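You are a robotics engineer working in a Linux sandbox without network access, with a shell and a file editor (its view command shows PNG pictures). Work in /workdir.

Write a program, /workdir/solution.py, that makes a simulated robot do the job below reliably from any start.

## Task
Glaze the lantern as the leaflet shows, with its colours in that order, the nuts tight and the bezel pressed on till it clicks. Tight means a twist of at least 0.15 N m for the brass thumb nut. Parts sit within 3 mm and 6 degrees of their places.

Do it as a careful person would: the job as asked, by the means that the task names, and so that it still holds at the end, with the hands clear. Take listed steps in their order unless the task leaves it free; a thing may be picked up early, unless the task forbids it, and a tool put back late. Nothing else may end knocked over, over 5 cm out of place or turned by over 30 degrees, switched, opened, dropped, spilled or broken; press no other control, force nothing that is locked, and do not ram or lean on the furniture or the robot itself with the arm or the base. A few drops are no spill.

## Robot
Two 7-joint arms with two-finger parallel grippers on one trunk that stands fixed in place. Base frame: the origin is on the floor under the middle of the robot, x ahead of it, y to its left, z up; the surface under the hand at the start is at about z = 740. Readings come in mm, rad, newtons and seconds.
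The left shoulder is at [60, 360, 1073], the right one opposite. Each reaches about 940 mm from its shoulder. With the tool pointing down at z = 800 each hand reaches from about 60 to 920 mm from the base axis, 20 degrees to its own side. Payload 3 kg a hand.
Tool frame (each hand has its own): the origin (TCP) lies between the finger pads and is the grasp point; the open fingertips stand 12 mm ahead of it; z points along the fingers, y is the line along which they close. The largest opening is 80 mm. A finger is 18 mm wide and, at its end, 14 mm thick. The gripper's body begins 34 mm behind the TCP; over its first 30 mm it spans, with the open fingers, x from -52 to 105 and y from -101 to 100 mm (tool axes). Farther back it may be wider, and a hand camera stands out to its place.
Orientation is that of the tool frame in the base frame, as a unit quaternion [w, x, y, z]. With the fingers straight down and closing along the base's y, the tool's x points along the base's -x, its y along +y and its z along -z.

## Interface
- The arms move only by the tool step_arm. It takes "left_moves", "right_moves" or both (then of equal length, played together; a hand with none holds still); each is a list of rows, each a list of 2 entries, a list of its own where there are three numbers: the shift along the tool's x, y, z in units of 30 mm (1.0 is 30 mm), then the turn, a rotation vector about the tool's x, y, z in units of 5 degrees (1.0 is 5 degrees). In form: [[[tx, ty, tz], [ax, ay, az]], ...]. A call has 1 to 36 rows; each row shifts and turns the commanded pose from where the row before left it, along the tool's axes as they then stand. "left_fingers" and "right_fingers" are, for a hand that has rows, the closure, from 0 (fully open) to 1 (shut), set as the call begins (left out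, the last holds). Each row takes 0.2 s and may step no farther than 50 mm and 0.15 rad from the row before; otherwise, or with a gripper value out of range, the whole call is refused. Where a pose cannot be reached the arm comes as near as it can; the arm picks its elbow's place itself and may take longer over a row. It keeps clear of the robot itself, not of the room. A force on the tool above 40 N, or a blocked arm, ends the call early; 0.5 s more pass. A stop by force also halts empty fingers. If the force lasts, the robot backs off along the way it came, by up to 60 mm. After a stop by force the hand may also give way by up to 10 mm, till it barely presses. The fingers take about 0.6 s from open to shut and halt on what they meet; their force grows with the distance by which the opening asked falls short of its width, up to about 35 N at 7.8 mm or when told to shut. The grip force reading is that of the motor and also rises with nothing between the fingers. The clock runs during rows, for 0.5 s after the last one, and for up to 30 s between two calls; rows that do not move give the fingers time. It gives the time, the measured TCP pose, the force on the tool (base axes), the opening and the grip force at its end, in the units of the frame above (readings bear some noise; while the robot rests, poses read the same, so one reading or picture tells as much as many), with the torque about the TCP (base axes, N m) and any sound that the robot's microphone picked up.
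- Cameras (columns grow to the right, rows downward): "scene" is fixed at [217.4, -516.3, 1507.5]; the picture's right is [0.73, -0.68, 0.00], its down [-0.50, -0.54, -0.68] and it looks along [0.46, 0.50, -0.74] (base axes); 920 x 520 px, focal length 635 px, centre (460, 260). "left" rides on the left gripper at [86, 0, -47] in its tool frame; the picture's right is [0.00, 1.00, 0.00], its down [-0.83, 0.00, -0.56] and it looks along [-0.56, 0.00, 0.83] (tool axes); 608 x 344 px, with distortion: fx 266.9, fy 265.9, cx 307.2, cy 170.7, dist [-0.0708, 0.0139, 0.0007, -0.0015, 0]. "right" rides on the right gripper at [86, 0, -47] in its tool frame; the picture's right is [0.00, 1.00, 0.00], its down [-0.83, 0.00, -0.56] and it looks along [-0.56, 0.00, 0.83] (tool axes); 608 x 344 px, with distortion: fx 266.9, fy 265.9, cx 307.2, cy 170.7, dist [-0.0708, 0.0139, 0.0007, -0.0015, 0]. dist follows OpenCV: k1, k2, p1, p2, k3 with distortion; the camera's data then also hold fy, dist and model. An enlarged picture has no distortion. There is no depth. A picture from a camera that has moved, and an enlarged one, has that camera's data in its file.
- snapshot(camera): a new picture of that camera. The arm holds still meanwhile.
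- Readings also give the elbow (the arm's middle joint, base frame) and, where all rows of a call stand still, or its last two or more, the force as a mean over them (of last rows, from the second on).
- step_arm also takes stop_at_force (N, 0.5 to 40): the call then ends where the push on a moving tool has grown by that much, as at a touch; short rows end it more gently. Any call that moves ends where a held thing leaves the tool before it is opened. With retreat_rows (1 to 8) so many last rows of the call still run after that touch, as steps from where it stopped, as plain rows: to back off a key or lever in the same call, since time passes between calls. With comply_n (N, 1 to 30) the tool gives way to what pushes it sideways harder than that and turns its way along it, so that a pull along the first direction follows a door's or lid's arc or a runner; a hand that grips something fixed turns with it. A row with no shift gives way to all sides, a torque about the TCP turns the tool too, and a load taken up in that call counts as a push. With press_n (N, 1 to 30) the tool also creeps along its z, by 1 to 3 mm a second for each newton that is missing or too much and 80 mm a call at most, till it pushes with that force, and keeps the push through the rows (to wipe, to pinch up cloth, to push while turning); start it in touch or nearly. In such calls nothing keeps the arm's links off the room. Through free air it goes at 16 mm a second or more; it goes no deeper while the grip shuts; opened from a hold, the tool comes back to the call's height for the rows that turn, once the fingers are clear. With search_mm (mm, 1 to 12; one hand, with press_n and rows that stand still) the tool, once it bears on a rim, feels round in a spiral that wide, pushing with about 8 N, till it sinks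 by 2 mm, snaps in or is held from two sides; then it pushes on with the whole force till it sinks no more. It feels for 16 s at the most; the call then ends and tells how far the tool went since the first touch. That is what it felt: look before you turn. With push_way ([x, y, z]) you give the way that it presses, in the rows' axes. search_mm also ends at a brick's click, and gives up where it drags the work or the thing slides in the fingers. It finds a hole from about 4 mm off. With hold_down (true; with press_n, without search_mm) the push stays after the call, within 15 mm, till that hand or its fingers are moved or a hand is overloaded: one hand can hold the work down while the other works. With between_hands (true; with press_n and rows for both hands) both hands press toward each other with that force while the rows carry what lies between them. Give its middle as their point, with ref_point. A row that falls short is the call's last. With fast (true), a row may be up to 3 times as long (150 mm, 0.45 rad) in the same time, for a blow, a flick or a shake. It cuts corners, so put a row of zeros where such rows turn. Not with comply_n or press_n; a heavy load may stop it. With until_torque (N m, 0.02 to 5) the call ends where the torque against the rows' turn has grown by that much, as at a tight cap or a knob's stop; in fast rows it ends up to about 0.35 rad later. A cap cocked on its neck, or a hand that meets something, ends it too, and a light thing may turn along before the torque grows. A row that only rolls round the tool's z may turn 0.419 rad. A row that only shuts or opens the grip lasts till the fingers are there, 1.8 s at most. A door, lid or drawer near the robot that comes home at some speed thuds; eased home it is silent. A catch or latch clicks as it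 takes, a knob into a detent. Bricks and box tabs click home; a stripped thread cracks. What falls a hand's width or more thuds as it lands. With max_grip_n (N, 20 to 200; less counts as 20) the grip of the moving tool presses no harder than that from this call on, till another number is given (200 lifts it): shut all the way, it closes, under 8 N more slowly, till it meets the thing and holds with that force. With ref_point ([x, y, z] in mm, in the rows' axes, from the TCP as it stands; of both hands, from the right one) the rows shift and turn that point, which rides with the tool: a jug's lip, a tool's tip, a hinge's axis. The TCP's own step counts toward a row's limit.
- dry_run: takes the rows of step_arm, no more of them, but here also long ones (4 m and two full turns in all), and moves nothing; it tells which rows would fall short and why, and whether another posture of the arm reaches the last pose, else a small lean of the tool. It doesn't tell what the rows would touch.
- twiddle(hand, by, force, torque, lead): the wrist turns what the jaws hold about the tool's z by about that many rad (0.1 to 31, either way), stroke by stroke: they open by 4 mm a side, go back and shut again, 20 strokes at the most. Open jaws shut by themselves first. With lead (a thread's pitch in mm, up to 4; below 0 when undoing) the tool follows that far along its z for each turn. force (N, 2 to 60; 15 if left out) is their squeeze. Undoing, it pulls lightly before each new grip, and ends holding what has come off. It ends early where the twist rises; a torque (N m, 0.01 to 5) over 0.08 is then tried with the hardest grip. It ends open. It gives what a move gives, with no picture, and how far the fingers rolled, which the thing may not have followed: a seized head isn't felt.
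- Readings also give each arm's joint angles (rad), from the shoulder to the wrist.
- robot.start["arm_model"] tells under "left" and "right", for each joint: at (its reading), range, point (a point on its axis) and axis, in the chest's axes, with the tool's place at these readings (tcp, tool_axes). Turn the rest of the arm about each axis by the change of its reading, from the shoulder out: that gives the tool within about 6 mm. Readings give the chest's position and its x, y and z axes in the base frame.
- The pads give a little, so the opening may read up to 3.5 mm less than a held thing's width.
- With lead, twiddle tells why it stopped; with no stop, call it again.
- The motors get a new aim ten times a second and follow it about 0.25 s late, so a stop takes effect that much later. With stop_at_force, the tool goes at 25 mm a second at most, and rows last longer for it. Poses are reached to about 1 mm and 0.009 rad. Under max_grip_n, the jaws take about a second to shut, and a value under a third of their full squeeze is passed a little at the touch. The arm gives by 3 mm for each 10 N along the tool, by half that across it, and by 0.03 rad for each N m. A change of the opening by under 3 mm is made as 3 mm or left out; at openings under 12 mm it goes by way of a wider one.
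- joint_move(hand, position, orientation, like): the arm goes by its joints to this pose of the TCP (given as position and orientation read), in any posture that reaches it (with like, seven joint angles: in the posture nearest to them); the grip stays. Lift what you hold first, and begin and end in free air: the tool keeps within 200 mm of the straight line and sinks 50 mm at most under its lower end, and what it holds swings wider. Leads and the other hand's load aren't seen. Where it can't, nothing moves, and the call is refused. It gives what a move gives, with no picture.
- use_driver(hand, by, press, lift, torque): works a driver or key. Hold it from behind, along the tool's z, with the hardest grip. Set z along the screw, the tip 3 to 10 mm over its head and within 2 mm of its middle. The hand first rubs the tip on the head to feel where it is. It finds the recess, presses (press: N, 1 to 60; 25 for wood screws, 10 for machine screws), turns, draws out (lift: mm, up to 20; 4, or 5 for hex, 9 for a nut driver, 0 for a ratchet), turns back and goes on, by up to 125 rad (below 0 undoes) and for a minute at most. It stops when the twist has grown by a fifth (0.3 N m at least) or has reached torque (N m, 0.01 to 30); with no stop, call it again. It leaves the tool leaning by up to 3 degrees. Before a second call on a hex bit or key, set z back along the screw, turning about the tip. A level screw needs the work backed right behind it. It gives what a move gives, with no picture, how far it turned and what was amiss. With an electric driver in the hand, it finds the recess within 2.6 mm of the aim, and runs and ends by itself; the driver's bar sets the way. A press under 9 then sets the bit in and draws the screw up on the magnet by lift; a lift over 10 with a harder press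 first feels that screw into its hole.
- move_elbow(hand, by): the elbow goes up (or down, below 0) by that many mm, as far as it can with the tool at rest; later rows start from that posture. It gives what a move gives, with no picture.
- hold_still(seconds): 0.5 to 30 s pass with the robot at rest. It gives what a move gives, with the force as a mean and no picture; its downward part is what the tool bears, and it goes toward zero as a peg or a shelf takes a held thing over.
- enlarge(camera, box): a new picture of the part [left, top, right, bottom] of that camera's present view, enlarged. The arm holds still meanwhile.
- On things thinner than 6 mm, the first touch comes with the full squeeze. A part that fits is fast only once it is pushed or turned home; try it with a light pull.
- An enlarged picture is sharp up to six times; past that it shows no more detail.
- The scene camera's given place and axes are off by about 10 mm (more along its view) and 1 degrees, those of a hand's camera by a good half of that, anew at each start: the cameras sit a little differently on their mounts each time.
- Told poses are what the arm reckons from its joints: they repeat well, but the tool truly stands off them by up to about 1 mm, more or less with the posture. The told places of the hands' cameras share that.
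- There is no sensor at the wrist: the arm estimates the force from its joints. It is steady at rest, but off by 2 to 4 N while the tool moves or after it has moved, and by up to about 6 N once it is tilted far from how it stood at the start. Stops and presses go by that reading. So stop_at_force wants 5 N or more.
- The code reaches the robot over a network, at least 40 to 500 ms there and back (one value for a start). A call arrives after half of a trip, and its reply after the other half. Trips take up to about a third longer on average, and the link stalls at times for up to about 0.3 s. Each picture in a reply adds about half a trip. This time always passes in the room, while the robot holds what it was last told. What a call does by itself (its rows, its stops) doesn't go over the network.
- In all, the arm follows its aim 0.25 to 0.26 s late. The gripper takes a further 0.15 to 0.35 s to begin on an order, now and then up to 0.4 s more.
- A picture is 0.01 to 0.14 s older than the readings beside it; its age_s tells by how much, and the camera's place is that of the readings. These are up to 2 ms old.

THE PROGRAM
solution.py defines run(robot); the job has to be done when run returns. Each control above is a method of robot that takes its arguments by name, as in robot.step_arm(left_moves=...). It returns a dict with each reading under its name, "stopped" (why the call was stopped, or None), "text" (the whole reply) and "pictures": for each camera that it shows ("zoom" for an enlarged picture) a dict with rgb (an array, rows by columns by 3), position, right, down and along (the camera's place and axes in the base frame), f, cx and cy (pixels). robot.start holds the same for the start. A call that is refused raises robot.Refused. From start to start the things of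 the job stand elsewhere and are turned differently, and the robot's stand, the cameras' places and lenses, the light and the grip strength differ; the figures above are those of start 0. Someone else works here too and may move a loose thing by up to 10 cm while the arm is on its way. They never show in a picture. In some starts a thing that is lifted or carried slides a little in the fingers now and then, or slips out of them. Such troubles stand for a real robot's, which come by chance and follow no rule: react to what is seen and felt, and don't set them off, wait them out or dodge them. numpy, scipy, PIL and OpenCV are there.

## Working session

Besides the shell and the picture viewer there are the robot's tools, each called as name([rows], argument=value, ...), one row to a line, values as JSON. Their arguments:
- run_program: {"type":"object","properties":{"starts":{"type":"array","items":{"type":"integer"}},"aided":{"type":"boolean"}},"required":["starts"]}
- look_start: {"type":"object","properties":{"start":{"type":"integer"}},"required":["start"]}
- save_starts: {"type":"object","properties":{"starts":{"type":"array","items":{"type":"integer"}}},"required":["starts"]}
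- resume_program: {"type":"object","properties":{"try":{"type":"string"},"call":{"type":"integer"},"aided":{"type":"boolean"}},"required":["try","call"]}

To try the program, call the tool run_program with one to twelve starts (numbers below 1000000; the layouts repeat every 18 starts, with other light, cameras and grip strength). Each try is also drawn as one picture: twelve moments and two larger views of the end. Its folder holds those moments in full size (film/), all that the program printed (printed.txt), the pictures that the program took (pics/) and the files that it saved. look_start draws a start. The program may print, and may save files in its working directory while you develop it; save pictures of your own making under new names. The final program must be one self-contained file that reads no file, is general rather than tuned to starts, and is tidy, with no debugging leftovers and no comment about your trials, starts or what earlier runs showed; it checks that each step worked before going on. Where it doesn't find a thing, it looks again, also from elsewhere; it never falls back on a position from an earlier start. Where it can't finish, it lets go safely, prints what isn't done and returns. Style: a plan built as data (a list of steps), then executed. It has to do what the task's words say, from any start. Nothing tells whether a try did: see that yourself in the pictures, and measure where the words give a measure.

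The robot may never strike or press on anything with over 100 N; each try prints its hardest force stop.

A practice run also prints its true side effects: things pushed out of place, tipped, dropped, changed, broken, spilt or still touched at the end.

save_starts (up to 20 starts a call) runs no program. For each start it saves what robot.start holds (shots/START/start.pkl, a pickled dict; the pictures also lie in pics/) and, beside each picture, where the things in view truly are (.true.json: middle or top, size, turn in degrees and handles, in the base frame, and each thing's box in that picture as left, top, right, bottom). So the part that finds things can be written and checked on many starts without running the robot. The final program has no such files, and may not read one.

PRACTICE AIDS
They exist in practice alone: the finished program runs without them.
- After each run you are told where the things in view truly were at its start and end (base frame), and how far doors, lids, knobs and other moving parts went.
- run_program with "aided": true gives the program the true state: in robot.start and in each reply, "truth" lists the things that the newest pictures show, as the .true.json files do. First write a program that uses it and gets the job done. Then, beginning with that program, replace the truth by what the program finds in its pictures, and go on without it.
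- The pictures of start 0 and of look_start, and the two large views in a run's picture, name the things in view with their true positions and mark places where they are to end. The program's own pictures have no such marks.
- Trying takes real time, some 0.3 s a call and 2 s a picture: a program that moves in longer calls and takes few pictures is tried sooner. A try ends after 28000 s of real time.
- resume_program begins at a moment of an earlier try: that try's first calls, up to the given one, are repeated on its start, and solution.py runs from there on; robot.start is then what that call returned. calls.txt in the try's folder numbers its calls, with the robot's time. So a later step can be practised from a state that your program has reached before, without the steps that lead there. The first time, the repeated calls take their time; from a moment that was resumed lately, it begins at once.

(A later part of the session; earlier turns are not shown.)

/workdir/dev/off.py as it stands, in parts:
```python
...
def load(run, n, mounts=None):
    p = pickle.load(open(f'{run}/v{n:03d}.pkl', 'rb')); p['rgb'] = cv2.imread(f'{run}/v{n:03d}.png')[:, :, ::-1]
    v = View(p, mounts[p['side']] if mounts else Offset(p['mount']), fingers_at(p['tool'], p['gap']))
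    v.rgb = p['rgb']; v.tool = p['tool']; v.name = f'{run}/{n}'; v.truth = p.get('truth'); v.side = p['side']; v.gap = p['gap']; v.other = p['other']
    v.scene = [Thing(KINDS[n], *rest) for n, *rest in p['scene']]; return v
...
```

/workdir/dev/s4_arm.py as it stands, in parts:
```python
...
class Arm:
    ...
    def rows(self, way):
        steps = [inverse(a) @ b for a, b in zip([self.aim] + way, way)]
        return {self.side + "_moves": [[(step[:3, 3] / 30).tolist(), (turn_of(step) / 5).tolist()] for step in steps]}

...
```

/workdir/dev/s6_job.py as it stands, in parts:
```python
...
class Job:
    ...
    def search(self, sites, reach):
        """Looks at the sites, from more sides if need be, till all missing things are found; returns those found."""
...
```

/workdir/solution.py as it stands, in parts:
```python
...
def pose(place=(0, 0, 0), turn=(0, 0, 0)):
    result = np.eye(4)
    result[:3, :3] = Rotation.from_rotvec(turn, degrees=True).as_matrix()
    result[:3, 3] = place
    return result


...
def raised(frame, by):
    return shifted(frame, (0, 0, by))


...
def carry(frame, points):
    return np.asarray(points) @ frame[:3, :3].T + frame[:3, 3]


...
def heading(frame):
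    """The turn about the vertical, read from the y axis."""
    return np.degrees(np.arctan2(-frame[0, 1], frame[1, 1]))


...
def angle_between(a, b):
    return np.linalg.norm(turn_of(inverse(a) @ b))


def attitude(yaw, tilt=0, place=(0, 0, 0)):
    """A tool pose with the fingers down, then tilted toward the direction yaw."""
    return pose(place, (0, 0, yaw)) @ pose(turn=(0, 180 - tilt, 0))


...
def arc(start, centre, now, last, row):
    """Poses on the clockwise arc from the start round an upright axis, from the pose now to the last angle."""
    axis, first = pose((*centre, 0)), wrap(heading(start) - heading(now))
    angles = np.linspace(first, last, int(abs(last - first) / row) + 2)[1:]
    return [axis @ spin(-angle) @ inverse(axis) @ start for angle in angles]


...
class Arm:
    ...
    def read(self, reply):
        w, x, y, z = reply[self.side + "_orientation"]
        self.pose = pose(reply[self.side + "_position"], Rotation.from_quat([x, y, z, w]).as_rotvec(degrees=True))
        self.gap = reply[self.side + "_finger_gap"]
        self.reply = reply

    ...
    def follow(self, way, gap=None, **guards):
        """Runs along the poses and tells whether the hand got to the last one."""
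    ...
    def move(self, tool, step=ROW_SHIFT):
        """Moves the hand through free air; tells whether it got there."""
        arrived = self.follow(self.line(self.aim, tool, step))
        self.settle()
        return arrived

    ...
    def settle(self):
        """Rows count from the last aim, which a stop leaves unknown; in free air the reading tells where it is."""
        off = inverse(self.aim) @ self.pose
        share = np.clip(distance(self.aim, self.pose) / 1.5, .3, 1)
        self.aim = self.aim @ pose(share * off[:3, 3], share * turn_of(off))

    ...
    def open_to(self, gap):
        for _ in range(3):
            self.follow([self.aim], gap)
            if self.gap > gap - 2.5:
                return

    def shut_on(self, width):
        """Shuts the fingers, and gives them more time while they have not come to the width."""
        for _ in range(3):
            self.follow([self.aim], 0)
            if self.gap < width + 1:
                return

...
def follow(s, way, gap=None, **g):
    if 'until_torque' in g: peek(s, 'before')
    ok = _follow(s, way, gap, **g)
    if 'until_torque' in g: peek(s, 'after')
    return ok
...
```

```bash
cd /workdir && python3 -c "
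import pickle
for n in (33,34,35,40,60,99,100,101):
    p=pickle.load(open(f'runs/030_start318/v{n:03d}.pkl','rb')); print(n,len(p['truth']),[(x['name'][:9],x['centre'],x.get('yaw')) for x in p['truth'] if 'nut' in x['name']], [x['name'][:6] for x in p['truth']][:16])
"; python3 dev/nuts2.py 030; cat dev/nuts2.py
```

```text
33 16 [] ['batter', 'glass ', 'orange', 'leaded', 'green ', 'leaded', 'blue l', 'leaded', 'orange', 'leaded', 'green ', 'leaded', 'blue l', 'leaded', 'lanter', 'red gl']
34 16 [] ['batter', 'glass ', 'orange', 'leaded', 'green ', 'leaded', 'blue l', 'leaded', 'orange', 'leaded', 'green ', 'leaded', 'blue l', 'leaded', 'lanter', 'red gl']
35 16 [] ['batter', 'glass ', 'orange', 'leaded', 'green ', 'leaded', 'blue l', 'leaded', 'orange', 'leaded', 'green ', 'leaded', 'blue l', 'leaded', 'lanter', 'red gl']
40 16 [] ['batter', 'glass ', 'orange', 'leaded', 'green ', 'leaded', 'blue l', 'leaded', 'orange', 'leaded', 'green ', 'leaded', 'blue l', 'leaded', 'lanter', 'red gl']
60 16 [] ['batter', 'glass ', 'orange', 'leaded', 'green ', 'leaded', 'blue l', 'leaded', 'orange', 'leaded', 'green ', 'leaded', 'blue l', 'leaded', 'lanter', 'red gl']
99 16 [] ['batter', 'glass ', 'orange', 'leaded', 'green ', 'leaded', 'blue l', 'leaded', 'orange', 'leaded', 'green ', 'leaded', 'blue l', 'leaded', 'lanter', 'red gl']
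100 16 [] ['batter', 'glass ', 'orange', 'leaded', 'green ', 'leaded', 'blue l', 'leaded', 'orange', 'leaded', 'green ', 'leaded', 'blue l', 'leaded', 'lanter', 'red gl']
101 16 [] ['batter', 'glass ', 'orange', 'leaded', 'green ', 'leaded', 'blue l', 'leaded', 'orange', 'leaded', 'green ', 'leaded', 'blue l', 'leaded', 'lanter', 'red gl']
191 L11 3 r t15 60 first stop at 6.0 XXXX gap [20.5 21.2 21.2]
235 L01 3 r t20 85 first stop at 5.9 XXX.......XXXX gap [20.7 21.1 21.4]
318 L12 3 r t20 85 first stop at 6.1 X..XXXX gap [20.5 20.7 21.4]
import glob, re, sys, numpy as np
for f in sorted(sum((glob.glob(f'/workdir/runs/{r}_start*/log.txt') for r in sys.argv[1:]), [])):
    cur = None; rows = []
    for l in open(f):
        m = re.match(r' *\d+ == (\d+) nut -?\d+ (\w+) cost (\d+) w22 tilt (-?\d+) drop \S+ stroke (\d+)', l)
        if m: cur = dict(step=m[1], arm=m[2][0], tilt=m[4], stroke=int(m[5]), s='', gaps=[], tt=[]); rows.append(cur)
        elif ' == ' in l: cur = None
        if cur and '.T' in l:
            cur['s'] += '.' if ' ok ' in l else 'X'; cur['gaps'].append(float(re.search(r'gap ([\d.]+)', l)[1])); cur['tt'].append(float(re.search(r'Tt (-?[\d.]+)', l)[1]))
    for c in rows:
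        if c['s']:
            i = c['s'].find('X'); tail = c['s'][i:] if i >= 0 else ''
            print(f.split('/')[3][-3:], 'L%02d' % (int(f.split('/')[3].split('start')[1]) % 18), c['step'], c['arm'], 't' + c['tilt'], c['stroke'], f"first stop at {(i + 1) * c['stroke'] / 360:.1f}", tail, 'gap', np.percentile(c['gaps'], [0, 50, 100]))
```

```bash
cd /workdir && grep -v PEEK runs/030_start235/log.txt | tail -78 | head -68 | cut -c1-150; grep -n "grew" runs/030_start235/log.txt | head -2; grep -i -m3 "torque" runs/030_start235/calls.txt | cut -c1-400
```

```text
 491    .g r 1 ok [832.0 -65.3 896.1] y-15 e [0.7 -0.4 -0.6] 0.6 F [-0 -1 -0] Tz 0.18 Tt 0.13 gap 28.1 j [0.5 1.0 -0.2] 
 494    .m r 4 ok [831.7 -65.7 895.9] y70 e [-0.1 0.7 -0.8] 0.3 F [0 2 -0] Tz 0.06 Tt 0.10 gap 28.1 j [0.1 1.1 0.4] 
 495    .g r 1 ok [832.0 -66.0 895.9] y70 e [0.3 -0.1 -0.2] 0.2 F [0 0 0] Tz 0.04 Tt 0.05 gap 20.7 j [0.1 1.1 0.4] 
 499    .T r 11 ok [831.4 -64.9 895.8] y-15 e [0.3 0.2 -0.9] 0.5 F [-1 5 -0] Tz 0.10 Tt 0.11 gap 20.7 j [0.5 1.0 -0.2] 
 500    .g r 1 ok [831.5 -65.1 896.0] y-15 e [0.4 0.0 -0.7] 0.7 F [-0 -1 0] Tz 0.17 Tt 0.13 gap 27.7 j [0.5 1.0 -0.2] 
 502    .m r 4 ok [831.3 -67.5 896.1] y70 e [-0.6 -1.3 -0.6] 0.3 F [-0 -0 -1] Tz 0.02 Tt -0.00 gap 27.7 j [0.1 1.1 0.4] 
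 503    .g r 1 ok [831.5 -67.2 896.2] y70 e [0.2 0.3 0.1] 0.3 F [-1 0 0] Tz 0.01 Tt -0.04 gap 21.4 j [0.1 1.1 0.4] 
 506    .T r 11 ok [830.3 -64.8 896.1] y-15 e [-1.0 0.1 -0.6] 0.4 F [-5 -1 1] Tz 0.11 Tt 0.05 gap 21.4 j [0.5 1.0 -0.2] 
 508    .g r 1 ok [830.3 -64.8 896.2] y-14 e [-1.0 0.1 -0.5] 0.4 F [0 -0 1] Tz 0.11 Tt 0.06 gap 27.3 j [0.5 1.0 -0.2] 
 509    .m r 4 ok [832.7 -66.1 897.7] y71 e [0.9 0.2 1.0] 0.2 F [-1 -0 0] Tz 0.08 Tt 0.08 gap 27.3 j [0.1 1.1 0.4] 
 511    .g r 1 ok [832.4 -66.0 897.2] y71 e [-0.2 0.1 -0.4] 0.1 F [-3 2 0] Tz -0.03 Tt -0.00 gap 20.7 j [0.1 1.1 0.4] 
 514    .T r 11 ok [831.5 -65.0 897.1] y-15 e [0.3 0.0 0.4] 0.5 F [4 5 1] Tz 0.01 Tt -0.02 gap 20.7 j [0.5 1.0 -0.2] 
 516    .g r 1 ok [831.7 -65.1 897.0] y-15 e [0.5 -0.1 0.3] 0.7 F [-1 -1 -0] Tz 0.19 Tt 0.15 gap 27.7 j [0.5 1.0 -0.2] 
 518    .m r 4 ok [833.0 -66.1 897.1] y70 e [0.7 0.2 0.4] 0.4 F [-0 0 -1] Tz 0.05 Tt 0.05 gap 27.7 j [0.1 1.1 0.4] 
 519    .g r 1 ok [832.3 -65.6 897.3] y70 e [-0.4 0.6 0.4] 0.1 F [-2 0 -0] Tz 0.05 Tt -0.01 gap 21.1 j [0.1 1.1 0.4] 
 522    .T r 11 NO [832.1 -65.4 897.3] y3 e [0.5 -0.4 0.6] 17.6 F [-2 3 0] Tz 0.11 Tt 0.13 gap 20.7 j [0.4 0.9 -0.1] row 10 (right hand): the torque g
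 525    .g r 1 ok [831.2 -66.7 896.8] y3 e [-0.9 -1.3 -0.5] 0.0 F [-1 2 -1] Tz 0.03 Tt 0.08 gap 27.7 j [0.4 0.9 -0.1] 
 526    .m r 4 ok [831.1 -67.2 895.9] y71 e [-1.2 -0.9 -0.8] 0.5 F [-1 2 0] Tz 0.11 Tt 0.15 gap 27.7 j [0.1 1.1 0.4] 
 527    .g r 1 ok [831.5 -67.6 897.7] y70 e [0.4 -0.4 1.8] 0.6 F [-2 -0 3] Tz 0.11 Tt 0.13 gap 21.1 j [0.1 1.1 0.4] 
 529    .T r 11 NO [831.1 -66.7 897.7] y44 e [-0.5 -1.7 1.0] 59.0 F [-2 1 1] Tz -0.07 Tt -0.07 gap 20.7 j [0.2 1.0 0.2] row 5 (right hand): the torque
 531    .g r 1 ok [831.1 -66.8 897.6] y45 e [0.0 -0.1 -0.1] 0.3 F [-2 0 -0] Tz 0.02 Tt 0.05 gap 27.3 j [0.2 1.0 0.2] 
 532    .m r 2 ok [832.4 -66.3 896.8] y71 e [0.1 0.0 0.1] 0.6 F [1 2 -0] Tz 0.04 Tt 0.02 gap 27.3 j [0.1 1.1 0.4] 
 533    .g r 1 ok [832.1 -66.3 896.4] y71 e [-0.2 0.0 -0.3] 0.2 F [-4 1 1] Tz 0.03 Tt 0.06 gap 21.1 j [0.1 1.1 0.4] 
 537    .T r 11 NO [832.5 -65.3 897.3] y3 e [0.9 -0.3 0.6] 17.6 F [1 4 -1] Tz 0.18 Tt 0.21 gap 20.7 j [0.4 0.9 -0.1] row 10 (right hand): the torque g
 538    .g r 1 ok [832.6 -65.5 897.3] y3 e [0.1 -0.2 0.0] 0.2 F [0 1 -0] Tz 0.06 Tt 0.09 gap 27.7 j [0.4 0.9 -0.1] 
 540    .m r 4 ok [830.7 -66.3 897.1] y71 e [-1.6 0.0 0.4] 0.2 F [-0 1 -1] Tz 0.16 Tt 0.17 gap 27.7 j [0.1 1.1 0.4] 
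 540    .g r 1 ok [832.1 -66.6 897.1] y70 e [1.4 -0.3 0.0] 0.2 F [0 1 -1] Tz 0.26 Tt 0.31 gap 21.1 j [0.1 1.1 0.4] 
 544    .T r 11 ok [833.3 -65.5 897.6] y-15 e [1.7 -0.5 0.9] 0.3 F [-2 -2 1] Tz 0.10 Tt 0.06 gap 21.1 j [0.5 1.0 -0.2] 
 545    .g r 1 ok [833.2 -65.5 896.7] y-15 e [1.6 -0.5 -0.0] 0.3 F [-1 0 0] Tz 0.08 Tt 0.05 gap 27.3 j [0.5 1.0 -0.2] 
 547    .m r 4 ok [832.7 -66.7 896.3] y70 e [0.5 -0.4 -0.4] 0.2 F [-0 1 0] Tz 0.11 Tt 0.10 gap 27.3 j [0.1 1.1 0.4] 
 548    .g r 1 ok [832.0 -66.9 896.2] y71 e [-0.5 -0.4 -0.3] 0.2 F [-6 0 2] Tz 0.30 Tt 0.29 gap 20.7 j [0.1 1.1 0.4] 
 551    .T r 11 ok [832.8 -65.5 898.0] y-15 e [1.3 -0.5 1.3] 0.4 F [-1 2 2] Tz 0.03 Tt 0.07 gap 21.1 j [0.5 1.0 -0.2] 
 552    .g r 1 ok [832.5 -65.4 896.8] y-15 e [1.0 -0.4 0.1] 0.4 F [-0 0 0] Tz 0.12 Tt 0.14 gap 27.3 j [0.5 1.0 -0.2] 
 554    .m r 4 ok [833.2 -67.2 897.1] y70 e [1.0 -0.8 0.4] 0.3 F [0 2 -1] Tz 0.14 Tt 0.12 gap 27.3 j [0.1 1.1 0.4] 
 555    .g r 1 ok [832.1 -67.1 896.7] y70 e [-1.0 0.0 -0.4] 0.3 F [-4 1 -1] Tz 0.26 Tt 0.23 gap 20.7 j [0.1 1.1 0.4] 
 558    .T r 11 ok [831.9 -65.1 897.8] y-15 e [0.4 0.1 1.1] 0.3 F [-1 3 -0] Tz 0.26 Tt 0.21 gap 21.1 j [0.5 1.0 -0.2] 
 560    .g r 1 ok [832.0 -65.2 896.6] y-15 e [0.5 -0.0 -0.1] 0.4 F [-1 -0 -0] Tz 0.14 Tt 0.08 gap 27.3 j [0.5 1.0 -0.2] 
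 562    .m r 4 ok [832.8 -65.1 896.8] y71 e [0.4 1.2 0.1] 0.1 F [-2 1 -0] Tz 0.08 Tt 0.14 gap 27.3 j [0.1 1.1 0.4] 
 564    .g r 1 ok [832.8 -65.1 896.9] y71 e [0.1 0.2 0.1] 0.1 F [-3 2 1] Tz 0.18 Tt 0.21 gap 20.7 j [0.1 1.1 0.4] 
 567    .T r 11 ok [832.2 -65.2 897.5] y-14 e [0.5 -0.2 0.8] 0.6 F [-3 4 -0] Tz 0.27 Tt 0.26 gap 21.1 j [0.5 1.0 -0.2] 
 569    .g r 1 ok [832.3 -67.0 896.4] y-15 e [0.6 -2.0 -0.3] 0.3 F [-1 -1 -0] Tz 0.11 Tt 0.09 gap 27.3 j [0.5 1.0 -0.2] 
 571    .m r 4 ok [832.8 -67.2 896.6] y70 e [0.4 -0.9 -0.1] 0.2 F [-1 -0 -1] Tz 0.06 Tt 0.11 gap 27.3 j [0.1 1.1 0.4] 
 572    .g r 1 ok [832.1 -67.1 896.4] y71 e [-0.5 -0.2 -0.2] 0.2 F [-4 0 0] Tz 0.11 Tt 0.17 gap 20.7 j [0.1 1.1 0.4] 
 576    .T r 11 ok [831.7 -65.1 897.8] y-14 e [0.0 -0.0 1.1] 0.2 F [1 4 0] Tz 0.29 Tt 0.29 gap 21.1 j [0.5 1.0 -0.2] 
 578    .g r 1 ok [831.8 -65.3 897.8] y-15 e [0.1 -0.2 1.1] 0.2 F [0 1 -0] Tz 0.05 Tt 0.09 gap 27.3 j [0.5 1.0 -0.2] 
 580    .m r 4 ok [832.4 -68.3 897.1] y70 e [0.0 -1.9 0.4] 0.2 F [-0 1 0] Tz 0.04 Tt 0.05 gap 27.3 j [0.1 1.1 0.4] 
 581    .g r 1 ok [832.0 -67.8 897.2] y70 e [-0.4 0.5 0.1] 0.1 F [-2 2 1] Tz 0.09 Tt 0.15 gap 20.7 j [0.1 1.1 0.4] 
 585    .T r 11 ok [832.2 -65.3 897.4] y-15 e [0.5 -0.2 0.7] 0.2 F [1 -2 4] Tz 0.11 Tt 0.14 gap 21.1 j [0.5 1.0 -0.2] 
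 587    .g r 1 ok [832.1 -65.2 896.4] y-15 e [0.4 -0.1 -0.3] 0.2 F [-2 -0 0] Tz 0.01 Tt -0.05 gap 27.3 j [0.5 1.0 -0.2] 
 589    .m r 4 ok [832.5 -66.2 896.6] y70 e [0.0 0.3 -0.1] 0.1 F [-0 2 -0] Tz 0.00 Tt 0.07 gap 27.3 j [0.1 1.1 0.4] 
 590    .g r 1 ok [832.5 -67.0 896.5] y70 e [0.0 -0.6 -0.2] 0.2 F [-3 1 1] Tz 0.17 Tt 0.19 gap 20.7 j [0.1 1.1 0.4] 
 593    .T r 11 ok [832.6 -65.6 897.7] y-14 e [0.8 -0.4 1.0] 0.2 F [-0 3 2] Tz 0.20 Tt 0.17 gap 21.1 j [0.5 1.0 -0.2] 
 595    .g r 1 ok [832.6 -66.0 896.6] y-15 e [0.8 -0.8 -0.1] 0.2 F [-1 -1 1] Tz 0.01 Tt -0.01 gap 27.3 j [0.5 1.0 -0.2] 
 596    .m r 4 ok [832.5 -67.1 897.1] y70 e [-0.1 -0.4 0.4] 0.3 F [-2 2 -2] Tz -0.05 Tt 0.04 gap 27.3 j [0.1 1.1 0.4] 
 597    .g r 1 ok [832.1 -67.6 896.6] y70 e [-0.5 -0.7 -0.3] 0.2 F [-4 0 1] Tz 0.18 Tt 0.20 gap 20.7 j [0.1 1.1 0.4] 
 598    .T r 11 NO [832.3 -67.1 896.7] y70 e [0.4 -1.7 -0.0] 84.2 F [0 1 -0] Tz 0.19 Tt 0.14 gap 20.7 j [0.1 1.1 0.4] row 2 (right hand): the torque g
 600    .g r 1 ok [832.3 -67.3 896.5] y70 e [0.0 -0.2 -0.2] 0.1 F [0 0 -0] Tz 0.06 Tt 0.05 gap 27.7 j [0.1 1.1 0.4] 
 601    .m r 1 ok [832.5 -67.0 896.7] y71 e [-0.1 -0.3 -0.0] 0.3 F [-1 1 -1] Tz -0.02 Tt -0.01 gap 27.7 j [0.1 1.1 0.4] 
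 602    .g r 1 ok [832.5 -67.1 896.6] y71 e [-0.1 -0.3 -0.1] 0.2 F [0 1 -1] Tz 0.00 Tt 0.00 gap 20.7 j [0.1 1.1 0.4] 
 603    .T r 11 NO [832.6 -66.8 896.7] y70 e [0.7 -1.4 -0.0] 84.3 F [-2 0 -1] Tz 0.14 Tt 0.17 gap 20.7 j [0.1 1.1 0.4] row 2 (right hand): the torque 
 605    .g r 1 ok [832.6 -66.8 896.6] y70 e [0.0 0.0 -0.1] 0.2 F [-0 0 -2] Tz 0.01 Tt 0.03 gap 27.7 j [0.1 1.1 0.4] 
 605    .m r 1 ok [832.3 -66.3 897.3] y71 e [-0.3 0.4 0.6] 0.4 F [-1 0 -0] Tz 0.01 Tt 0.05 gap 27.7 j [0.1 1.1 0.4] 
 607    .g r 1 ok [832.5 -67.0 896.8] y71 e [0.1 -0.5 -0.2] 0.1 F [0 2 -0] Tz 0.00 Tt 0.02 gap 20.7 j [0.1 1.1 0.4] 
 611    .T r 11 NO [831.0 -65.4 897.3] y2 e [-0.9 0.0 0.6] 16.4 F [-3 6 0] Tz -0.24 Tt -0.14 gap 20.7 j [0.4 0.9 -0.1] row 10 (right hand): the torque
 612    .g r 1 ok [831.1 -65.6 897.1] y2 e [0.1 -0.2 -0.2] 0.5 F [-1 1 -0] Tz 0.07 Tt 0.10 gap 27.7 j [0.4 0.9 -0.1] 
 613    .m r 4 ok [833.0 -66.6 897.7] y71 e [0.4 0.1 1.0] 0.9 F [0 2 0] Tz 0.06 Tt 0.06 gap 27.7 j [0.1 1.1 0.4] 
 615    .g r 1 ok [832.5 -67.6 896.9] y71 e [-0.4 -1.0 -0.5] 0.2 F [-2 -1 0] Tz 0.09 Tt 0.12 gap 20.7 j [0.1 1.1 0.4] 
 616    .T r 11 NO [832.6 -67.4 896.9] y71 e [0.7 -2.0 0.2] 85.8 F [-0 1 -1] Tz 0.06 Tt 0.08 gap 20.7 j [0.1 1.1 0.4] row 2 (right hand): the torque g
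398: 522    .T r 11 NO [832.1 -65.4 897.3] y3 e [0.5 -0.4 0.6] 17.6 F [-2 3 0] Tz 0.11 Tt 0.13 gap 20.7 j [0.4 0.9 -0.1] row 10 (right hand): the torque grew by the amount asked; the commanded pose is
404: 529    .T r 11 NO [831.1 -66.7 897.7] y44 e [-0.5 -1.7 1.0] 59.0 F [-2 1 1] Tz -0.07 Tt -0.07 gap 20.7 j [0.2 1.0 0.2] row 5 (right hand): the torque grew by the amount asked; the commanded pose is 
```

```bash
cd /workdir && cat > dev/nuts3.py <<'E'
import glob, re, sys, numpy as np
for f in sorted(sum((glob.glob(f'/workdir/runs/{r}_start*/log.txt') for r in sys.argv[1:]), [])):
    cur = None; rows = []; prev = None
    for l in open(f):
        m = re.match(r' *\d+ == (\d+) nut -?\d+ (\w+) cost (\d+) w22 tilt (-?\d+) drop \S+ stroke (\d+)', l)
        if m: cur = dict(step=m[1], arm=m[2][0], tilt=m[4], stroke=int(m[5]), s=[]); rows.append(cur)
        elif ' == ' in l: cur = None
        m = re.search(r'\.(\w) \w \d+ (\w+) \[.*?\] y(-?\d+) .* Tt (-?[\d.]+) gap ([\d.]+)', l)
        if m:
            now = (m[2] == 'ok', int(m[3]), float(m[4]), float(m[5]))
            if cur and m[1] == 'T': cur['s'].append((prev, now))
            prev = now
    for c in rows:
        if not c['s']: continue
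        turned = c['stroke']; s = ''; first = None; tt0 = []; tt1 = []
        for a, b in c['s']:
            d = (a[1] - b[1] + 20) % 360 - 20; slip = abs(a[3] - b[3]) > .25
            if b[0]: ch = 's' if slip else '.'
            else: ch = 'X' if d < 8 else 'x'
            if first is None and (ch != '.') and turned > 4 * 360: first = (turned, turned + d)
            s += ch; turned += d
        print(f.split('/')[3][:3], f.split('/')[3][-3:], c['arm'], 't%2s' % c['tilt'], '%3d' % c['stroke'], first and '%.2f-%.2f' % (first[0] / 360, first[1] / 360), '%.2f' % (turned / 360), s)
E
python3 dev/nuts3.py 030 029 025 024
```

```text
024 180 r t20  85 6.14-6.20 6.40 ...s..........s..........xxxx
024 182 r t15  90 5.03-5.28 6.15 .............s.....s...xxxx
024 182 r t 0  90 6.00-6.04 6.21 .......................xxxx
024 182 r t 0  85 4.96-5.20 6.36 ..............s.....s..ssxxxx
024 185 r t10  90 4.25-4.50 6.14 ................s......xXxx
024 185 r t25 110 4.29-4.60 6.49 .....ss.s....ssssssxxxX
024 185 r t 0  90 5.00-5.25 6.16 ...................s...xxxx
024 188 r t 5  90 6.01-6.05 6.34 .......................xxxX
024 188 r t 0  90 4.25-4.50 6.29 ................ss..sx.xxx
024 188 r t 0  90 4.50-4.75 6.06 s................s...x.xXX
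024 191 r t20  80 6.00-6.22 8.00 ........s........s........sssXsssssXsXXX
024 191 l t 0  90 6.00-6.01 6.11 ..s....................XXxX
024 191 r t 0  90 6.00-6.11 6.16 .s.............s.......xXXX
024 196 r t 5  90 6.03-6.07 6.19 .......................xxxX
024 196 r t 0  90 6.00-6.24 6.34 .......................xXxx
024 196 r t 0  90 5.50-5.75 6.11 .....................s.xxxx
024 199 r t20  85 5.92-6.08 6.37 ..s....s.....s.s........xxxx
024 199 l t 0  90 5.01-5.26 6.39 ...................s...xxxX
024 199 r t 0  90 6.25-6.27 6.38 s............s..........xxxx
024 201 r t15  90 6.01-6.10 6.20 .......x...............xXxx
024 201 l t15 100 5.83-6.02 6.19 ...ss...............xxxx
024 201 r t 0  90 6.00-6.02 6.10 .......................xxxX
024 208 r t10  90 6.01-6.02 6.14 .......s...............Xxxx
024 208 r t 0  90 5.99-6.01 6.11 .......................Xxxx
024 208 r t 0  90 6.00-6.08 6.62 .......................xXXssXXXX
024 210 r t20  80 4.00-4.22 6.53 ..s.....ss..s.sssss....s..xxxx
024 210 l t 0  85 5.91-6.04 6.15 ........................xxXX
024 210 r t 0  90 6.00-6.04 6.20 .......................xxxx
024 215 r t20  80 4.44-4.66 6.41 .....s........s....s..ss..xxxx
024 215 l t 0  90 5.01-5.26 6.15 ...................s...Xxxx
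024 215 r t 0  80 4.67-4.89 6.16 .s....s.......ss....s..sssxXxx
025 234 r t20  85 5.90-6.03 7.27 ..............s.........xsssxx.xx
025 234 l t 0  90 6.00-6.02 6.18 .......................XxxX
025 234 r t 0  90 5.99-6.02 6.12 .......................xxxX
025 235 r t20  85 6.38-6.46 9.41 s...s....s....s...........xX.s.xsxsxxsssxxsXx
025 235 l t 0  90 6.00-6.06 6.17 .......................xxXX
025 235 r t 0  90 6.00-6.03 6.17 .......................xxxx
025 237 r t15  90 6.00-6.14 6.27 s......................xxxx
025 237 r t 0  90 6.01-6.11 6.12 s......................xXXX
025 237 r t 0  90 6.00-6.06 6.13 .......................xxXX
025 239 r t10  90 6.01-6.09 6.10 .......................xXXX
025 239 r t 0  90 6.01-6.08 6.16 .......................xxXX
025 239 r t 0  90 6.00-6.14 6.24 ......s................xxxx
025 244 r t15  90 6.01-6.03 6.43 .......................Xxsxx
025 244 r t 0  90 6.01-6.03 6.13 .......................xxxx
025 244 r t 0  90 6.01-6.02 6.29 .......................XX.XX
025 245 r t20  85 4.96-5.20 6.11 .s....s....ss.......s.s.xXXX
025 245 l t 0  90 5.97-6.09 6.10 ......s...x..x..........xXXX
025 245 r t 0  90 6.01-6.03 6.14 .......................Xxxx
025 250 r t 5  90 6.02-6.04 6.09 .......................XxXX
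025 250 r t 0  90 6.00-6.02 6.05 .......................XxXX
025 250 r t 5  90 6.03-6.06 6.09 .x.....................xXXX
025 251 r t20  90 5.99-6.07 6.34 .......................x.XXX
025 251 l t 0  90 6.00-6.07 6.08 .......................xXXX
025 251 r t 0  90 5.99-6.04 6.14 .......................xxXx
029 306 r t20  85 4.01-4.25 6.66 .s....s....s....s....ss.xssxxXX
029 306 l t 0  90 6.00-6.05 6.21 .......................xxXx
029 306 r t 0  85 5.91-6.14 6.31 ........................xxxx
029 308 r t15  90 6.01-6.12 6.14 .......................xXXX
029 308 r t 0  90 5.26-5.51 6.19 s.s.................s..xxXX
029 308 r t 0  90 4.26-4.51 6.19 ................s......xxXx
029 309 r t15  90 6.00-6.07 6.19 s......................xxxx
029 309 l t15 100 5.83-6.01 6.15 ....s...............xxXx
029 309 r t 0  90 6.01-6.04 6.17 .......................xxxx
029 311 r t10  90 6.02-6.13 6.21 ..s....................xxxx
029 311 r t 0  90 6.00-6.03 6.12 .s..s.ss.s.s..s........xxXX
029 311 r t 0  90 6.00-6.06 6.19 .......................xxxX
029 314 r t 5  90 4.77-5.02 6.19 ..................s....xxxx
029 314 r t 0  90 6.00-6.07 6.16 ....s..................xXXx
029 314 r t 0  90 6.00-6.03 6.41 .......................xxxsx
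029 316 r t10  90 6.01-6.05 6.18 .......................xxxX
029 316 r t 0  85 5.90-6.10 6.12 .....s..s...............xXXX
029 316 r t 0  90 6.00-6.08 6.09 ...............s.......xXXX
029 317 r t20  80 4.24-4.46 6.18 ..s.....s.........s.......xXXx
029 317 l t 0  90 5.99-6.04 6.16 .......................xXXx
029 317 r t 0  90 5.00-5.13 6.15 ...................xss.xxXX
029 318 r t20  85 5.43-5.67 11.03 ......................s.xsxsssxxsxsxsxsxssxsxxsssx.xx..x
029 319 r t20  75 6.27-6.33 6.72 .............................xxx.x
029 319 l t25 105 6.14-6.14 6.74 ....................XX..XXXX
029 319 r t10  90 6.00-6.17 6.32 .......................xXxX
029 320 r t20  85 4.02-4.26 6.10 ..s.s..x..s.ss..s.s.x.s.xXXX
029 320 l t 0  90 6.00-6.04 6.19 .......................xxxx
029 320 r t 5  90 6.03-6.10 6.11 .......................xXXX
029 322 r t 5  85 4.02-4.26 6.40 .s..s..s.....s.ss........xxxx
029 322 r t 0  90 6.00-6.05 6.25 .......................xxxx
029 322 r t 0  90 5.50-5.75 6.10 ..........s..........ssXxXX
029 323 r t20  90 6.00-6.25 11.04 .........s.s...s.......ss...........x.....s.
030 191 r t15  60 5.00-5.17 6.22 .....................s.s.....s.....xxxx
030 235 r t20  85 5.91-6.10 8.21 .....s.s................xxx.ssssssXXxX
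030 318 r t20  85 5.20-5.43 6.62 ..s..s...............s..sXssXXXX
```

```bash
cd /workdir && cat > dev/nuts4.py <<'E'
import glob, re, sys, numpy as np
for f in sorted(sum((glob.glob(f'/workdir/runs/{r}_start*/log.txt') for r in sys.argv[1:]), [])):
    cur = None; rows = []; hist = []
    for l in open(f):
        m = re.match(r' *\d+ == (\d+) nut -?\d+ (\w+) cost (\d+) w22 tilt (-?\d+) drop \S+ stroke (\d+)', l)
        if m: cur = dict(step=m[1], arm=m[2][0], tilt=m[4], stroke=int(m[5]), s=[]); rows.append(cur)
        elif ' == ' in l: cur = None
        m = re.search(r'\.(\w) \w \d+ (\w+) \[.*?\] y(-?\d+) .* Tt (-?[\d.]+) gap ([\d.]+)', l)
        if m:
            hist.append((m[2] == 'ok', int(m[3]), float(m[4]), float(m[5])))
            if cur and m[1] == 'T': cur['s'].append(hist[-3:])
    for c in rows:
        if not c['s']: continue
        turned = c['stroke']; A = []; B = []
        for o, a, b in c['s']:
            d = (a[1] - b[1] + 20) % 360 - 20
            if b[0]: (A if turned + d < 5.9 * 360 else B if turned > 6.3 * 360 else []).append((o[2], a[2], b[2]))
            turned += d
        if len(B) > 1: print(f.split('/')[3][:3], f.split('/')[3][-3:], c['arm'], c['tilt'], 'free', np.mean(A, 0).round(2), np.std(A, 0).round(2), 'late', len(B), np.mean(B, 0).round(2), np.std(B, 0).round(2))
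E
python3 dev/nuts4.py 030 029 025 024; grep -n "== 15\|hover\|\.T" runs/029_start323/log.txt | tail -48 | cut -c1-150
```

```text
024 191 r 20 free [0.17 0.18 0.07] [0.05 0.06 0.07] late 7 [0.16 0.18 0.22] [0.07 0.07 0.05]
025 234 r 20 free [0.08 0.09 0.03] [0.05 0.05 0.06] late 2 [0.1  0.12 0.06] [0.01 0.1  0.02]
025 235 r 20 free [0.02 0.04 0.06] [0.06 0.06 0.05] late 9 [0.08 0.1  0.17] [0.04 0.07 0.08]
029 318 r 20 free [ 0.12  0.12 -0.04] [0.07 0.07 0.07] late 16 [ 0.14  0.15 -0.1 ] [0.09 0.09 0.1 ]
029 323 r 20 free [-0.01 -0.   -0.03] [0.05 0.05 0.07] late 18 [ 0.02  0.07 -0.02] [0.05 0.09 0.07]
030 235 r 20 free [0.05 0.06 0.05] [0.07 0.05 0.06] late 7 [0.11 0.22 0.17] [0.04 0.06 0.08]
544: 648 == 15 nut -0 right cost 38 w22 tilt 20 drop 0.0 stroke 90 from [-149 -53] call 388 wall 2253
557: 668  hover v123 sup 0.28 d [2.1 0.4 -1.1 -0.0 0.0 -0.0] base d [-0.1 0.7 0.7 -0.0] at [769.0 -50.5 759.8 0.1] 
567: 679  hover v125 sup 0.45 d [-2.1 0.6 0.6 0.0 0.1 0.0] base d [0.5 0.3 -0.1 -0.0] at [769.5 -50.3 759.8 0.1] 
572: 681  hover v127 sup 0.40 d [0.6 0.3 -0.1 0.0 0.1 -0.0] base d [-0.2 0.2 0.2 -0.0] at [769.3 -50.1 760.0 0.0] 
580: 696    .T r 12 ok [829.0 -14.3 898.4] y-20 e [-1.0 0.9 0.2] 0.4 F [-4 -1 1] Tz 0.09 Tt 0.03 gap 21.5 j [0.7 1.2 -0.5] 
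584: 704    .T r 12 ok [830.2 -15.0 898.0] y-20 e [0.1 -0.3 -0.2] 0.2 F [2 0 0] Tz 0.02 Tt -0.04 gap 20.5 j [0.7 1.2 -0.5] 
588: 711    .T r 12 ok [829.6 -14.5 897.6] y-20 e [-0.4 0.4 -0.6] 0.2 F [-2 2 -0] Tz -0.02 Tt -0.04 gap 21.5 j [0.7 1.2 -0.4] 
592: 718    .T r 12 ok [829.2 -14.4 897.8] y-20 e [-0.6 0.2 -0.4] 0.3 F [-2 0 0] Tz 0.02 Tt 0.02 gap 20.8 j [0.7 1.2 -0.4] 
596: 725    .T r 12 ok [829.8 -14.8 897.8] y-21 e [0.2 -0.3 -0.4] 0.6 F [-1 3 2] Tz 0.15 Tt 0.08 gap 21.5 j [0.7 1.2 -0.4] 
600: 733    .T r 12 ok [828.6 -14.3 896.4] y-20 e [-1.3 0.6 -1.8] 0.4 F [-4 1 -1] Tz 0.00 Tt -0.07 gap 20.8 j [0.6 1.2 -0.4] 
604: 740    .T r 12 ok [829.6 -14.6 898.1] y-20 e [-0.4 0.2 -0.1] 0.4 F [4 5 -1] Tz 0.03 Tt 0.04 gap 21.5 j [0.7 1.2 -0.4] 
608: 748    .T r 12 ok [829.6 -14.4 897.0] y-20 e [-0.4 0.4 -1.2] 0.3 F [-6 1 -2] Tz 0.00 Tt -0.05 gap 20.8 j [0.6 1.2 -0.4] 
612: 756    .T r 12 ok [829.4 -14.3 899.2] y-20 e [-0.8 0.3 1.0] 0.2 F [-3 -1 3] Tz 0.06 Tt 0.06 gap 21.2 j [0.6 1.1 -0.3] 
616: 764    .T r 12 ok [830.5 -14.7 897.9] y-20 e [0.3 -0.1 -0.3] 0.3 F [2 -0 -1] Tz -0.07 Tt -0.11 gap 20.5 j [0.6 1.2 -0.3] 
620: 773    .T r 12 ok [830.0 -14.4 896.5] y-20 e [-0.0 0.1 -1.7] 0.1 F [3 4 -0] Tz 0.12 Tt 0.07 gap 21.5 j [0.6 1.2 -0.3] 
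624: 782    .T r 12 ok [829.0 -14.0 898.1] y-20 e [-0.9 0.3 -0.1] 0.4 F [-6 -0 -1] Tz -0.01 Tt -0.03 gap 20.5 j [0.6 1.1 -0.3] 
628: 788    .T r 12 ok [829.3 -14.3 897.2] y-20 e [-0.8 0.1 -1.0] 0.2 F [-5 0 -4] Tz -0.02 Tt -0.07 gap 21.5 j [0.6 1.1 -0.3] 
632: 796    .T r 12 ok [829.9 -14.4 898.9] y-20 e [-0.0 0.1 0.7] 0.3 F [2 -0 1] Tz -0.07 Tt -0.16 gap 20.5 j [0.6 1.1 -0.3] 
636: 803    .T r 12 ok [830.7 -14.6 897.3] y-20 e [0.6 -0.1 -0.9] 0.6 F [3 3 1] Tz 0.01 Tt -0.02 gap 21.5 j [0.6 1.1 -0.3] 
640: 812    .T r 12 ok [828.8 -13.9 898.1] y-20 e [-1.3 0.5 -0.1] 0.3 F [-2 2 -0] Tz -0.06 Tt -0.00 gap 20.5 j [0.6 1.1 -0.3] 
644: 818    .T r 12 ok [829.2 -13.8 898.9] y-20 e [-0.8 0.5 0.7] 0.4 F [-4 -1 2] Tz 0.01 Tt -0.03 gap 21.2 j [0.6 1.1 -0.3] 
648: 826    .T r 12 ok [830.5 -14.5 896.5] y-20 e [0.5 -0.4 -1.7] 0.2 F [-1 -1 -6] Tz 0.00 Tt -0.16 gap 20.5 j [0.6 1.1 -0.3] 
652: 834    .T r 12 ok [829.6 -14.0 898.6] y-20 e [-0.4 0.3 0.4] 0.3 F [-3 -1 2] Tz -0.03 Tt -0.10 gap 21.2 j [0.6 1.1 -0.2] 
656: 842    .T r 12 ok [829.4 -14.2 897.9] y-20 e [-0.6 -0.0 -0.3] 0.5 F [-7 -1 1] Tz 0.04 Tt -0.03 gap 20.5 j [0.6 1.1 -0.2] 
660: 849    .T r 12 ok [829.6 -14.1 897.8] y-21 e [-0.5 0.3 -0.4] 0.7 F [-8 1 -2] Tz 0.02 Tt 0.02 gap 21.2 j [0.6 1.1 -0.2] 
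664: 858    .T r 12 ok [830.5 -14.3 898.8] y-20 e [0.5 -0.0 0.6] 0.2 F [1 2 -0] Tz -0.08 Tt -0.15 gap 20.5 j [0.6 1.1 -0.2] 
668: 865    .T r 12 ok [829.4 -14.0 897.6] y-20 e [-0.7 0.2 -0.6] 0.4 F [-5 0 1] Tz 0.01 Tt -0.01 gap 21.2 j [0.6 1.1 -0.2] 
672: 874    .T r 12 ok [829.6 -14.0 897.8] y-20 e [-0.6 0.3 -0.4] 0.5 F [-3 -0 0] Tz -0.03 Tt -0.04 gap 20.8 j [0.6 1.1 -0.2] 
676: 881    .T r 12 ok [830.9 -14.6 898.1] y-20 e [0.6 -0.4 -0.1] 0.5 F [-2 0 0] Tz 0.03 Tt 0.02 gap 20.8 j [0.6 1.1 -0.2] 
680: 889    .T r 12 ok [829.8 -14.1 898.2] y-20 e [-0.4 0.3 0.0] 0.3 F [-4 -1 0] Tz -0.09 Tt -0.11 gap 21.0 j [0.6 1.1 -0.2] 
684: 897    .T r 12 ok [830.3 -14.5 898.2] y-20 e [-0.2 -0.1 0.0] 0.4 F [0 2 -0] Tz 0.03 Tt -0.00 gap 20.8 j [0.6 1.1 -0.2] 
688: 903    .T r 12 ok [829.6 -14.0 898.3] y-20 e [-0.6 0.5 0.1] 0.1 F [-2 0 -2] Tz 0.05 Tt 0.07 gap 20.8 j [0.6 1.1 -0.2] 
692: 911    .T r 12 ok [830.9 -14.5 898.4] y-20 e [0.5 -0.2 0.2] 0.3 F [-2 -3 0] Tz -0.13 Tt -0.16 gap 21.0 j [0.6 1.1 -0.2] 
696: 918    .T r 12 ok [830.5 -14.2 898.7] y-20 e [0.2 0.1 0.5] 0.2 F [2 -1 -1] Tz -0.05 Tt -0.06 gap 21.0 j [0.6 1.1 -0.2] 
700: 926    .T r 12 ok [830.6 -14.6 897.9] y-20 e [0.0 -0.4 -0.3] 0.2 F [-1 -1 -1] Tz -0.08 Tt -0.13 gap 21.0 j [0.6 1.1 -0.2] 
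704: 934    .T r 12 ok [829.5 -14.1 898.1] y-20 e [-1.0 0.5 -0.1] 0.3 F [0 1 1] Tz 0.06 Tt -0.05 gap 21.0 j [0.6 1.1 -0.2] 
708: 942    .T r 12 ok [829.9 -14.0 898.2] y-20 e [-0.2 0.3 0.0] 0.3 F [2 2 -0] Tz 0.11 Tt 0.02 gap 21.0 j [0.6 1.1 -0.2] 
712: 950    .T r 12 ok [830.1 -14.3 898.6] y-20 e [-0.3 -0.1 0.4] 0.4 F [-1 3 -1] Tz 0.13 Tt 0.08 gap 21.0 j [0.6 1.1 -0.2] 
716: 960    .T r 12 ok [829.7 -14.2 898.3] y-20 e [-0.3 0.1 0.1] 0.4 F [1 4 -2] Tz 0.01 Tt -0.02 gap 21.0 j [0.6 1.1 -0.2] 
720: 968    .T r 12 ok [829.8 -14.0 898.3] y-20 e [-0.5 0.4 0.1] 0.3 F [-3 -2 0] Tz 0.06 Tt -0.02 gap 21.0 j [0.6 1.1 -0.2] 
724: 974    .T r 12 NO [831.5 -14.3 898.2] y57 e [1.2 -0.1 0.0] 77.1 F [-1 -1 1] Tz -0.20 Tt -0.16 gap 21.2 j [0.2 1.1 0.3] row 3 (right hand): the to
728: 980    .T r 12 ok [830.4 -14.3 898.6] y-20 e [0.1 -0.1 0.4] 0.2 F [-3 -1 0] Tz 0.14 Tt 0.03 gap 21.0 j [0.6 1.1 -0.2] 
732: 988    .T r 12 ok [830.9 -14.3 898.4] y-20 e [0.6 -0.0 0.2] 0.2 F [0 2 1] Tz 0.02 Tt -0.04 gap 21.0 j [0.6 1.1 -0.2] 
736: 997    .T r 12 ok [830.5 -14.2 898.8] y-20 e [-0.0 -0.0 0.6] 0.2 F [-2 1 -1] Tz 0.01 Tt -0.06 gap 21.0 j [0.6 1.1 -0.2] 
740:1005    .T r 12 ok [831.2 -14.9 899.0] y-20 e [0.7 -0.7 0.8] 0.3 F [-3 -0 -1] Tz 0.06 Tt 0.04 gap 21.0 j [0.6 1.1 -0.2] 
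744:1013    .T r 12 ok [830.5 -14.2 898.8] y-20 e [0.3 0.3 0.6] 0.1 F [-3 2 0] Tz 0.12 Tt 0.06 gap 21.0 j [0.6 1.1 -0.2] 
748:1022    .T r 12 ok [830.3 -14.0 898.1] y-20 e [0.1 0.1 -0.1] 0.2 F [-2 -2 -0] Tz 0.01 Tt -0.01 gap 21.2 j [0.6 1.1 -0.2] 
752:1030    .T r 12 ok [830.6 -14.3 897.9] y-20 e [-0.0 -0.2 -0.3] 0.3 F [-2 -1 1] Tz -0.07 Tt -0.09 gap 21.2 j [0.6 1.1 -0.2] 
```

```bash
cd /workdir && grep -n "until_torque" runs/029_start323/calls.txt | sed -n '28,31p' | cut -c1-260; sed -n 1,3p runs/029_start323/calls.txt | cut -c1-300; wc -l runs/029_start323/calls.txt; grep -n "" runs/029_start323/calls.txt | sed -n '515,530p' | cut -c1-200
```

```text
1 2.6 s step_arm
2 3.9 s step_arm
3 4.0 s enlarge
593 runs/029_start323/calls.txt
515:515 883.8 s step_arm
516:516 884.7 s step_arm
517:517 889.2 s step_arm
518:518 890.9 s step_arm
519:519 892.5 s step_arm
520:520 893.6 s step_arm
521:521 896.6 s step_arm
522:522 897.7 s step_arm
523:523 899.5 s step_arm
524:524 900.5 s step_arm
525:525 903.4 s step_arm
526:526 904.9 s step_arm
527:527 906.8 s step_arm
528:528 908.0 s step_arm
529:529 910.9 s step_arm
530:530 912.5 s step_arm
```

```bash
cd /workdir && cat dev/s[0-4]_*.py > solution.py && cat >> solution.py <<'E'


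def run(robot):
    log = open('log.txt', 'w')
    arm = Arm.__new__(Arm); arm.robot, arm.side, arm.outward = robot, 'right', -1
    arm.shoulder = np.array([60, -360, 1073.]); arm.read(robot.hold_still(seconds=.5)); arm.aim = arm.pose
    def Tt(): return -np.dot(arm.reply['right_wrist_torque'], arm.pose[:3, 2])
    def Tz(): return arm.reply['right_wrist_torque'][2]
    print('force', arm.reply['right_grasp_force'], arm.gap, heading(arm.pose), file=log)
    start = attitude(70, 20, arm.pose[:3, 3]); axis = carry(start, (3.33, 0, 12.3))[:2]
    print(angle_between(start, arm.pose), axis, file=log, flush=True)
    def back(to, shut):
        arm.open_to(29); arm.follow(arc(start, axis, arm.aim, to, 10)); arm.settle()
        if shut: arm.shut_on(22)
    for shut in (0, 1, 1):
        back(10, shut); out = []
        for a in range(11, 30):
            arm.follow(arc(start, axis, arm.aim, a, 8)); out.append(f'{Tt():.2f}')
        print('steps', shut, arm.reply['right_grasp_force'], *out, file=log, flush=True)
    for row in (2, 8):
        for limit in (.1, .15, .2, .25, .3):
            for shut in (0, 1):
                out = []
                for rep in range(3):
                    back(0, shut); h, t0 = heading(arm.pose), Tz()
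                    ok = arm.follow(arc(start, axis, arm.aim, 30, row), until_torque=limit)
                    out.append(f'{"." if ok else "X"}{h - heading(arm.pose):.0f}({t0:.2f},{Tz():.2f})')
                print('row', row, 'limit', limit, 'shut', shut, *out, file=log, flush=True)
    arm.open_to(29); arm.move(raised(arm.aim, 30), 8)
E
python3 -c "import solution"
```

```text
(no output)
```

resume_program(try="029_start323", call=524)

```text
start 323: the program crashed; ended at 903 s after 3 calls; force stops 0; side effects: none; picture: runs/031_start323/film.png
truly, at the start (base frame, mm): battery candle middle [750.0, 250.0, 805.0], turned 0.0 degrees; glass chimney middle [842.0, 230.0, 807.0], turned 0.0 degrees; orange lantern pane middle [670.0, 255.0, 795.0], turned -90.0 degrees; leaded frieze middle [670.0, -355.0, 775.0], turned -90.0 degrees; green lantern pane middle [670.0, 75.0, 795.0], turned -90.0 degrees; leaded frieze middle [670.0, -175.0, 775.0], turned -90.0 degrees; blue lantern pane middle [670.0, 165.0, 795.0], turned -90.0 degrees; leaded frieze middle [670.0, -265.0, 775.0], turned -90.0 degrees; orange lantern pane middle [605.0, 165.0, 795.0], turned -90.0 degrees; leaded frieze middle [605.0, -265.0, 775.0], turned -90.0 degrees; green lantern pane middle [605.0, 255.0, 795.0], turned -90.0 degrees; leaded frieze middle [605.0, -355.0, 775.0], turned -90.0 degrees; blue lantern pane middle [605.0, 75.0, 795.0], turned -90.0 degrees; leaded frieze middle [605.0, -175.0, 775.0], turned -90.0 degrees; lantern roof middle [798.0, -295.0, 779.0], turned -90.0 degrees; red glass roundel middle [750.0, 150.0, 780.0], turned 0.0 degrees
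truly, at the end (base frame, mm): battery candle middle [771.0, -50.0, 819.0], turned 29.0 degrees; glass chimney middle [771.0, -50.0, 821.0], turned 0.0 degrees; orange lantern pane middle [710.0, -50.0, 809.0], turned -90.0 degrees; green lantern pane middle [740.0, -103.0, 809.0], turned -30.0 degrees; leaded frieze middle [801.0, -102.0, 859.0], turned -150.0 degrees; blue lantern pane middle [741.0, 3.0, 809.0], turned 30.0 degrees; orange lantern pane middle [831.0, -49.0, 809.0], turned -90.0 degrees; green lantern pane middle [801.0, 3.0, 809.0], turned -30.0 degrees; blue lantern pane middle [801.0, -102.0, 809.0], turned -150.0 degrees; leaded frieze middle [801.0, 3.0, 859.0], turned -30.0 degrees; lantern roof middle [770.0, -50.0, 895.0], turned -90.0 degrees; red glass roundel middle [750.0, 150.0, 780.0], turned 0.0 degrees; brass thumb nut middle [620.0, 5.0, 768.0], turned 0.0 degrees; brass thumb nut middle [616.0, -55.0, 768.0], turned 1.0 degrees; brass thumb nut middle [832.0, -15.0, 887.0], turned -27.0 degrees; brass bezel middle [842.0, 125.0, 770.0], turned 0.0 degrees
Traceback (most recent call last):
  File "solution.py", line 905, in run
    back(10, shut); out = []
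    ~~~~^^^^^^^^^^
  File "solution.py", line 902, in back
    arm.open_to(29); arm.follow(arc(start, axis, arm.aim, to, 10)); arm.settle()
                     ~~~~~~~~~~^^^^^^^^^^^^^^^^^^^^^^^^^^^^^^^^^^^
  File "solution.py", line 837, in follow
    self.read(self.robot.step_arm(**self.rows(part), **guards))
              ~~~~~~~~~~~~~~~~~~~^^^^^^^^^^^^^^^^^^^^^^^^^^^^^
Refused: row 1 steps farther than a row can; nothing moved
```

```bash
cd /workdir; cat runs/031_start323/log.txt; grep -n "def attitude" -A8 dev/s1_geom.py; grep -n "def heading" -A6 dev/s1_geom.py
```

```text
force 25.4 21.0 69.85967346600492
0.3394750626873408 [831.2685853 -15.6873202]
78:def attitude(yaw, tilt=0, place=(0, 0, 0)):
79-    """A tool pose with the fingers down, then tilted toward the direction yaw."""
80-    return pose(place, (0, 0, yaw)) @ pose(turn=(0, 180 - tilt, 0))
81-
82-
83-def polar(radius, angle, z=0):
84-    return np.array([radius * np.cos(np.radians(angle)), radius * np.sin(np.radians(angle)), z])
85-
86-
51:def heading(frame):
52-    """The turn about the vertical, read from the y axis."""
53-    return np.degrees(np.arctan2(-frame[0, 1], frame[1, 1]))
54-
55-
56-def slant(frame):
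57-    """The angle between the z axis and the vertical."""
```

```bash
cd /workdir && sed -i 's/arm.aim, to, 10))/arm.aim, to, 7))/' solution.py && python3 -c "import solution"
```

```text
(no output)
```

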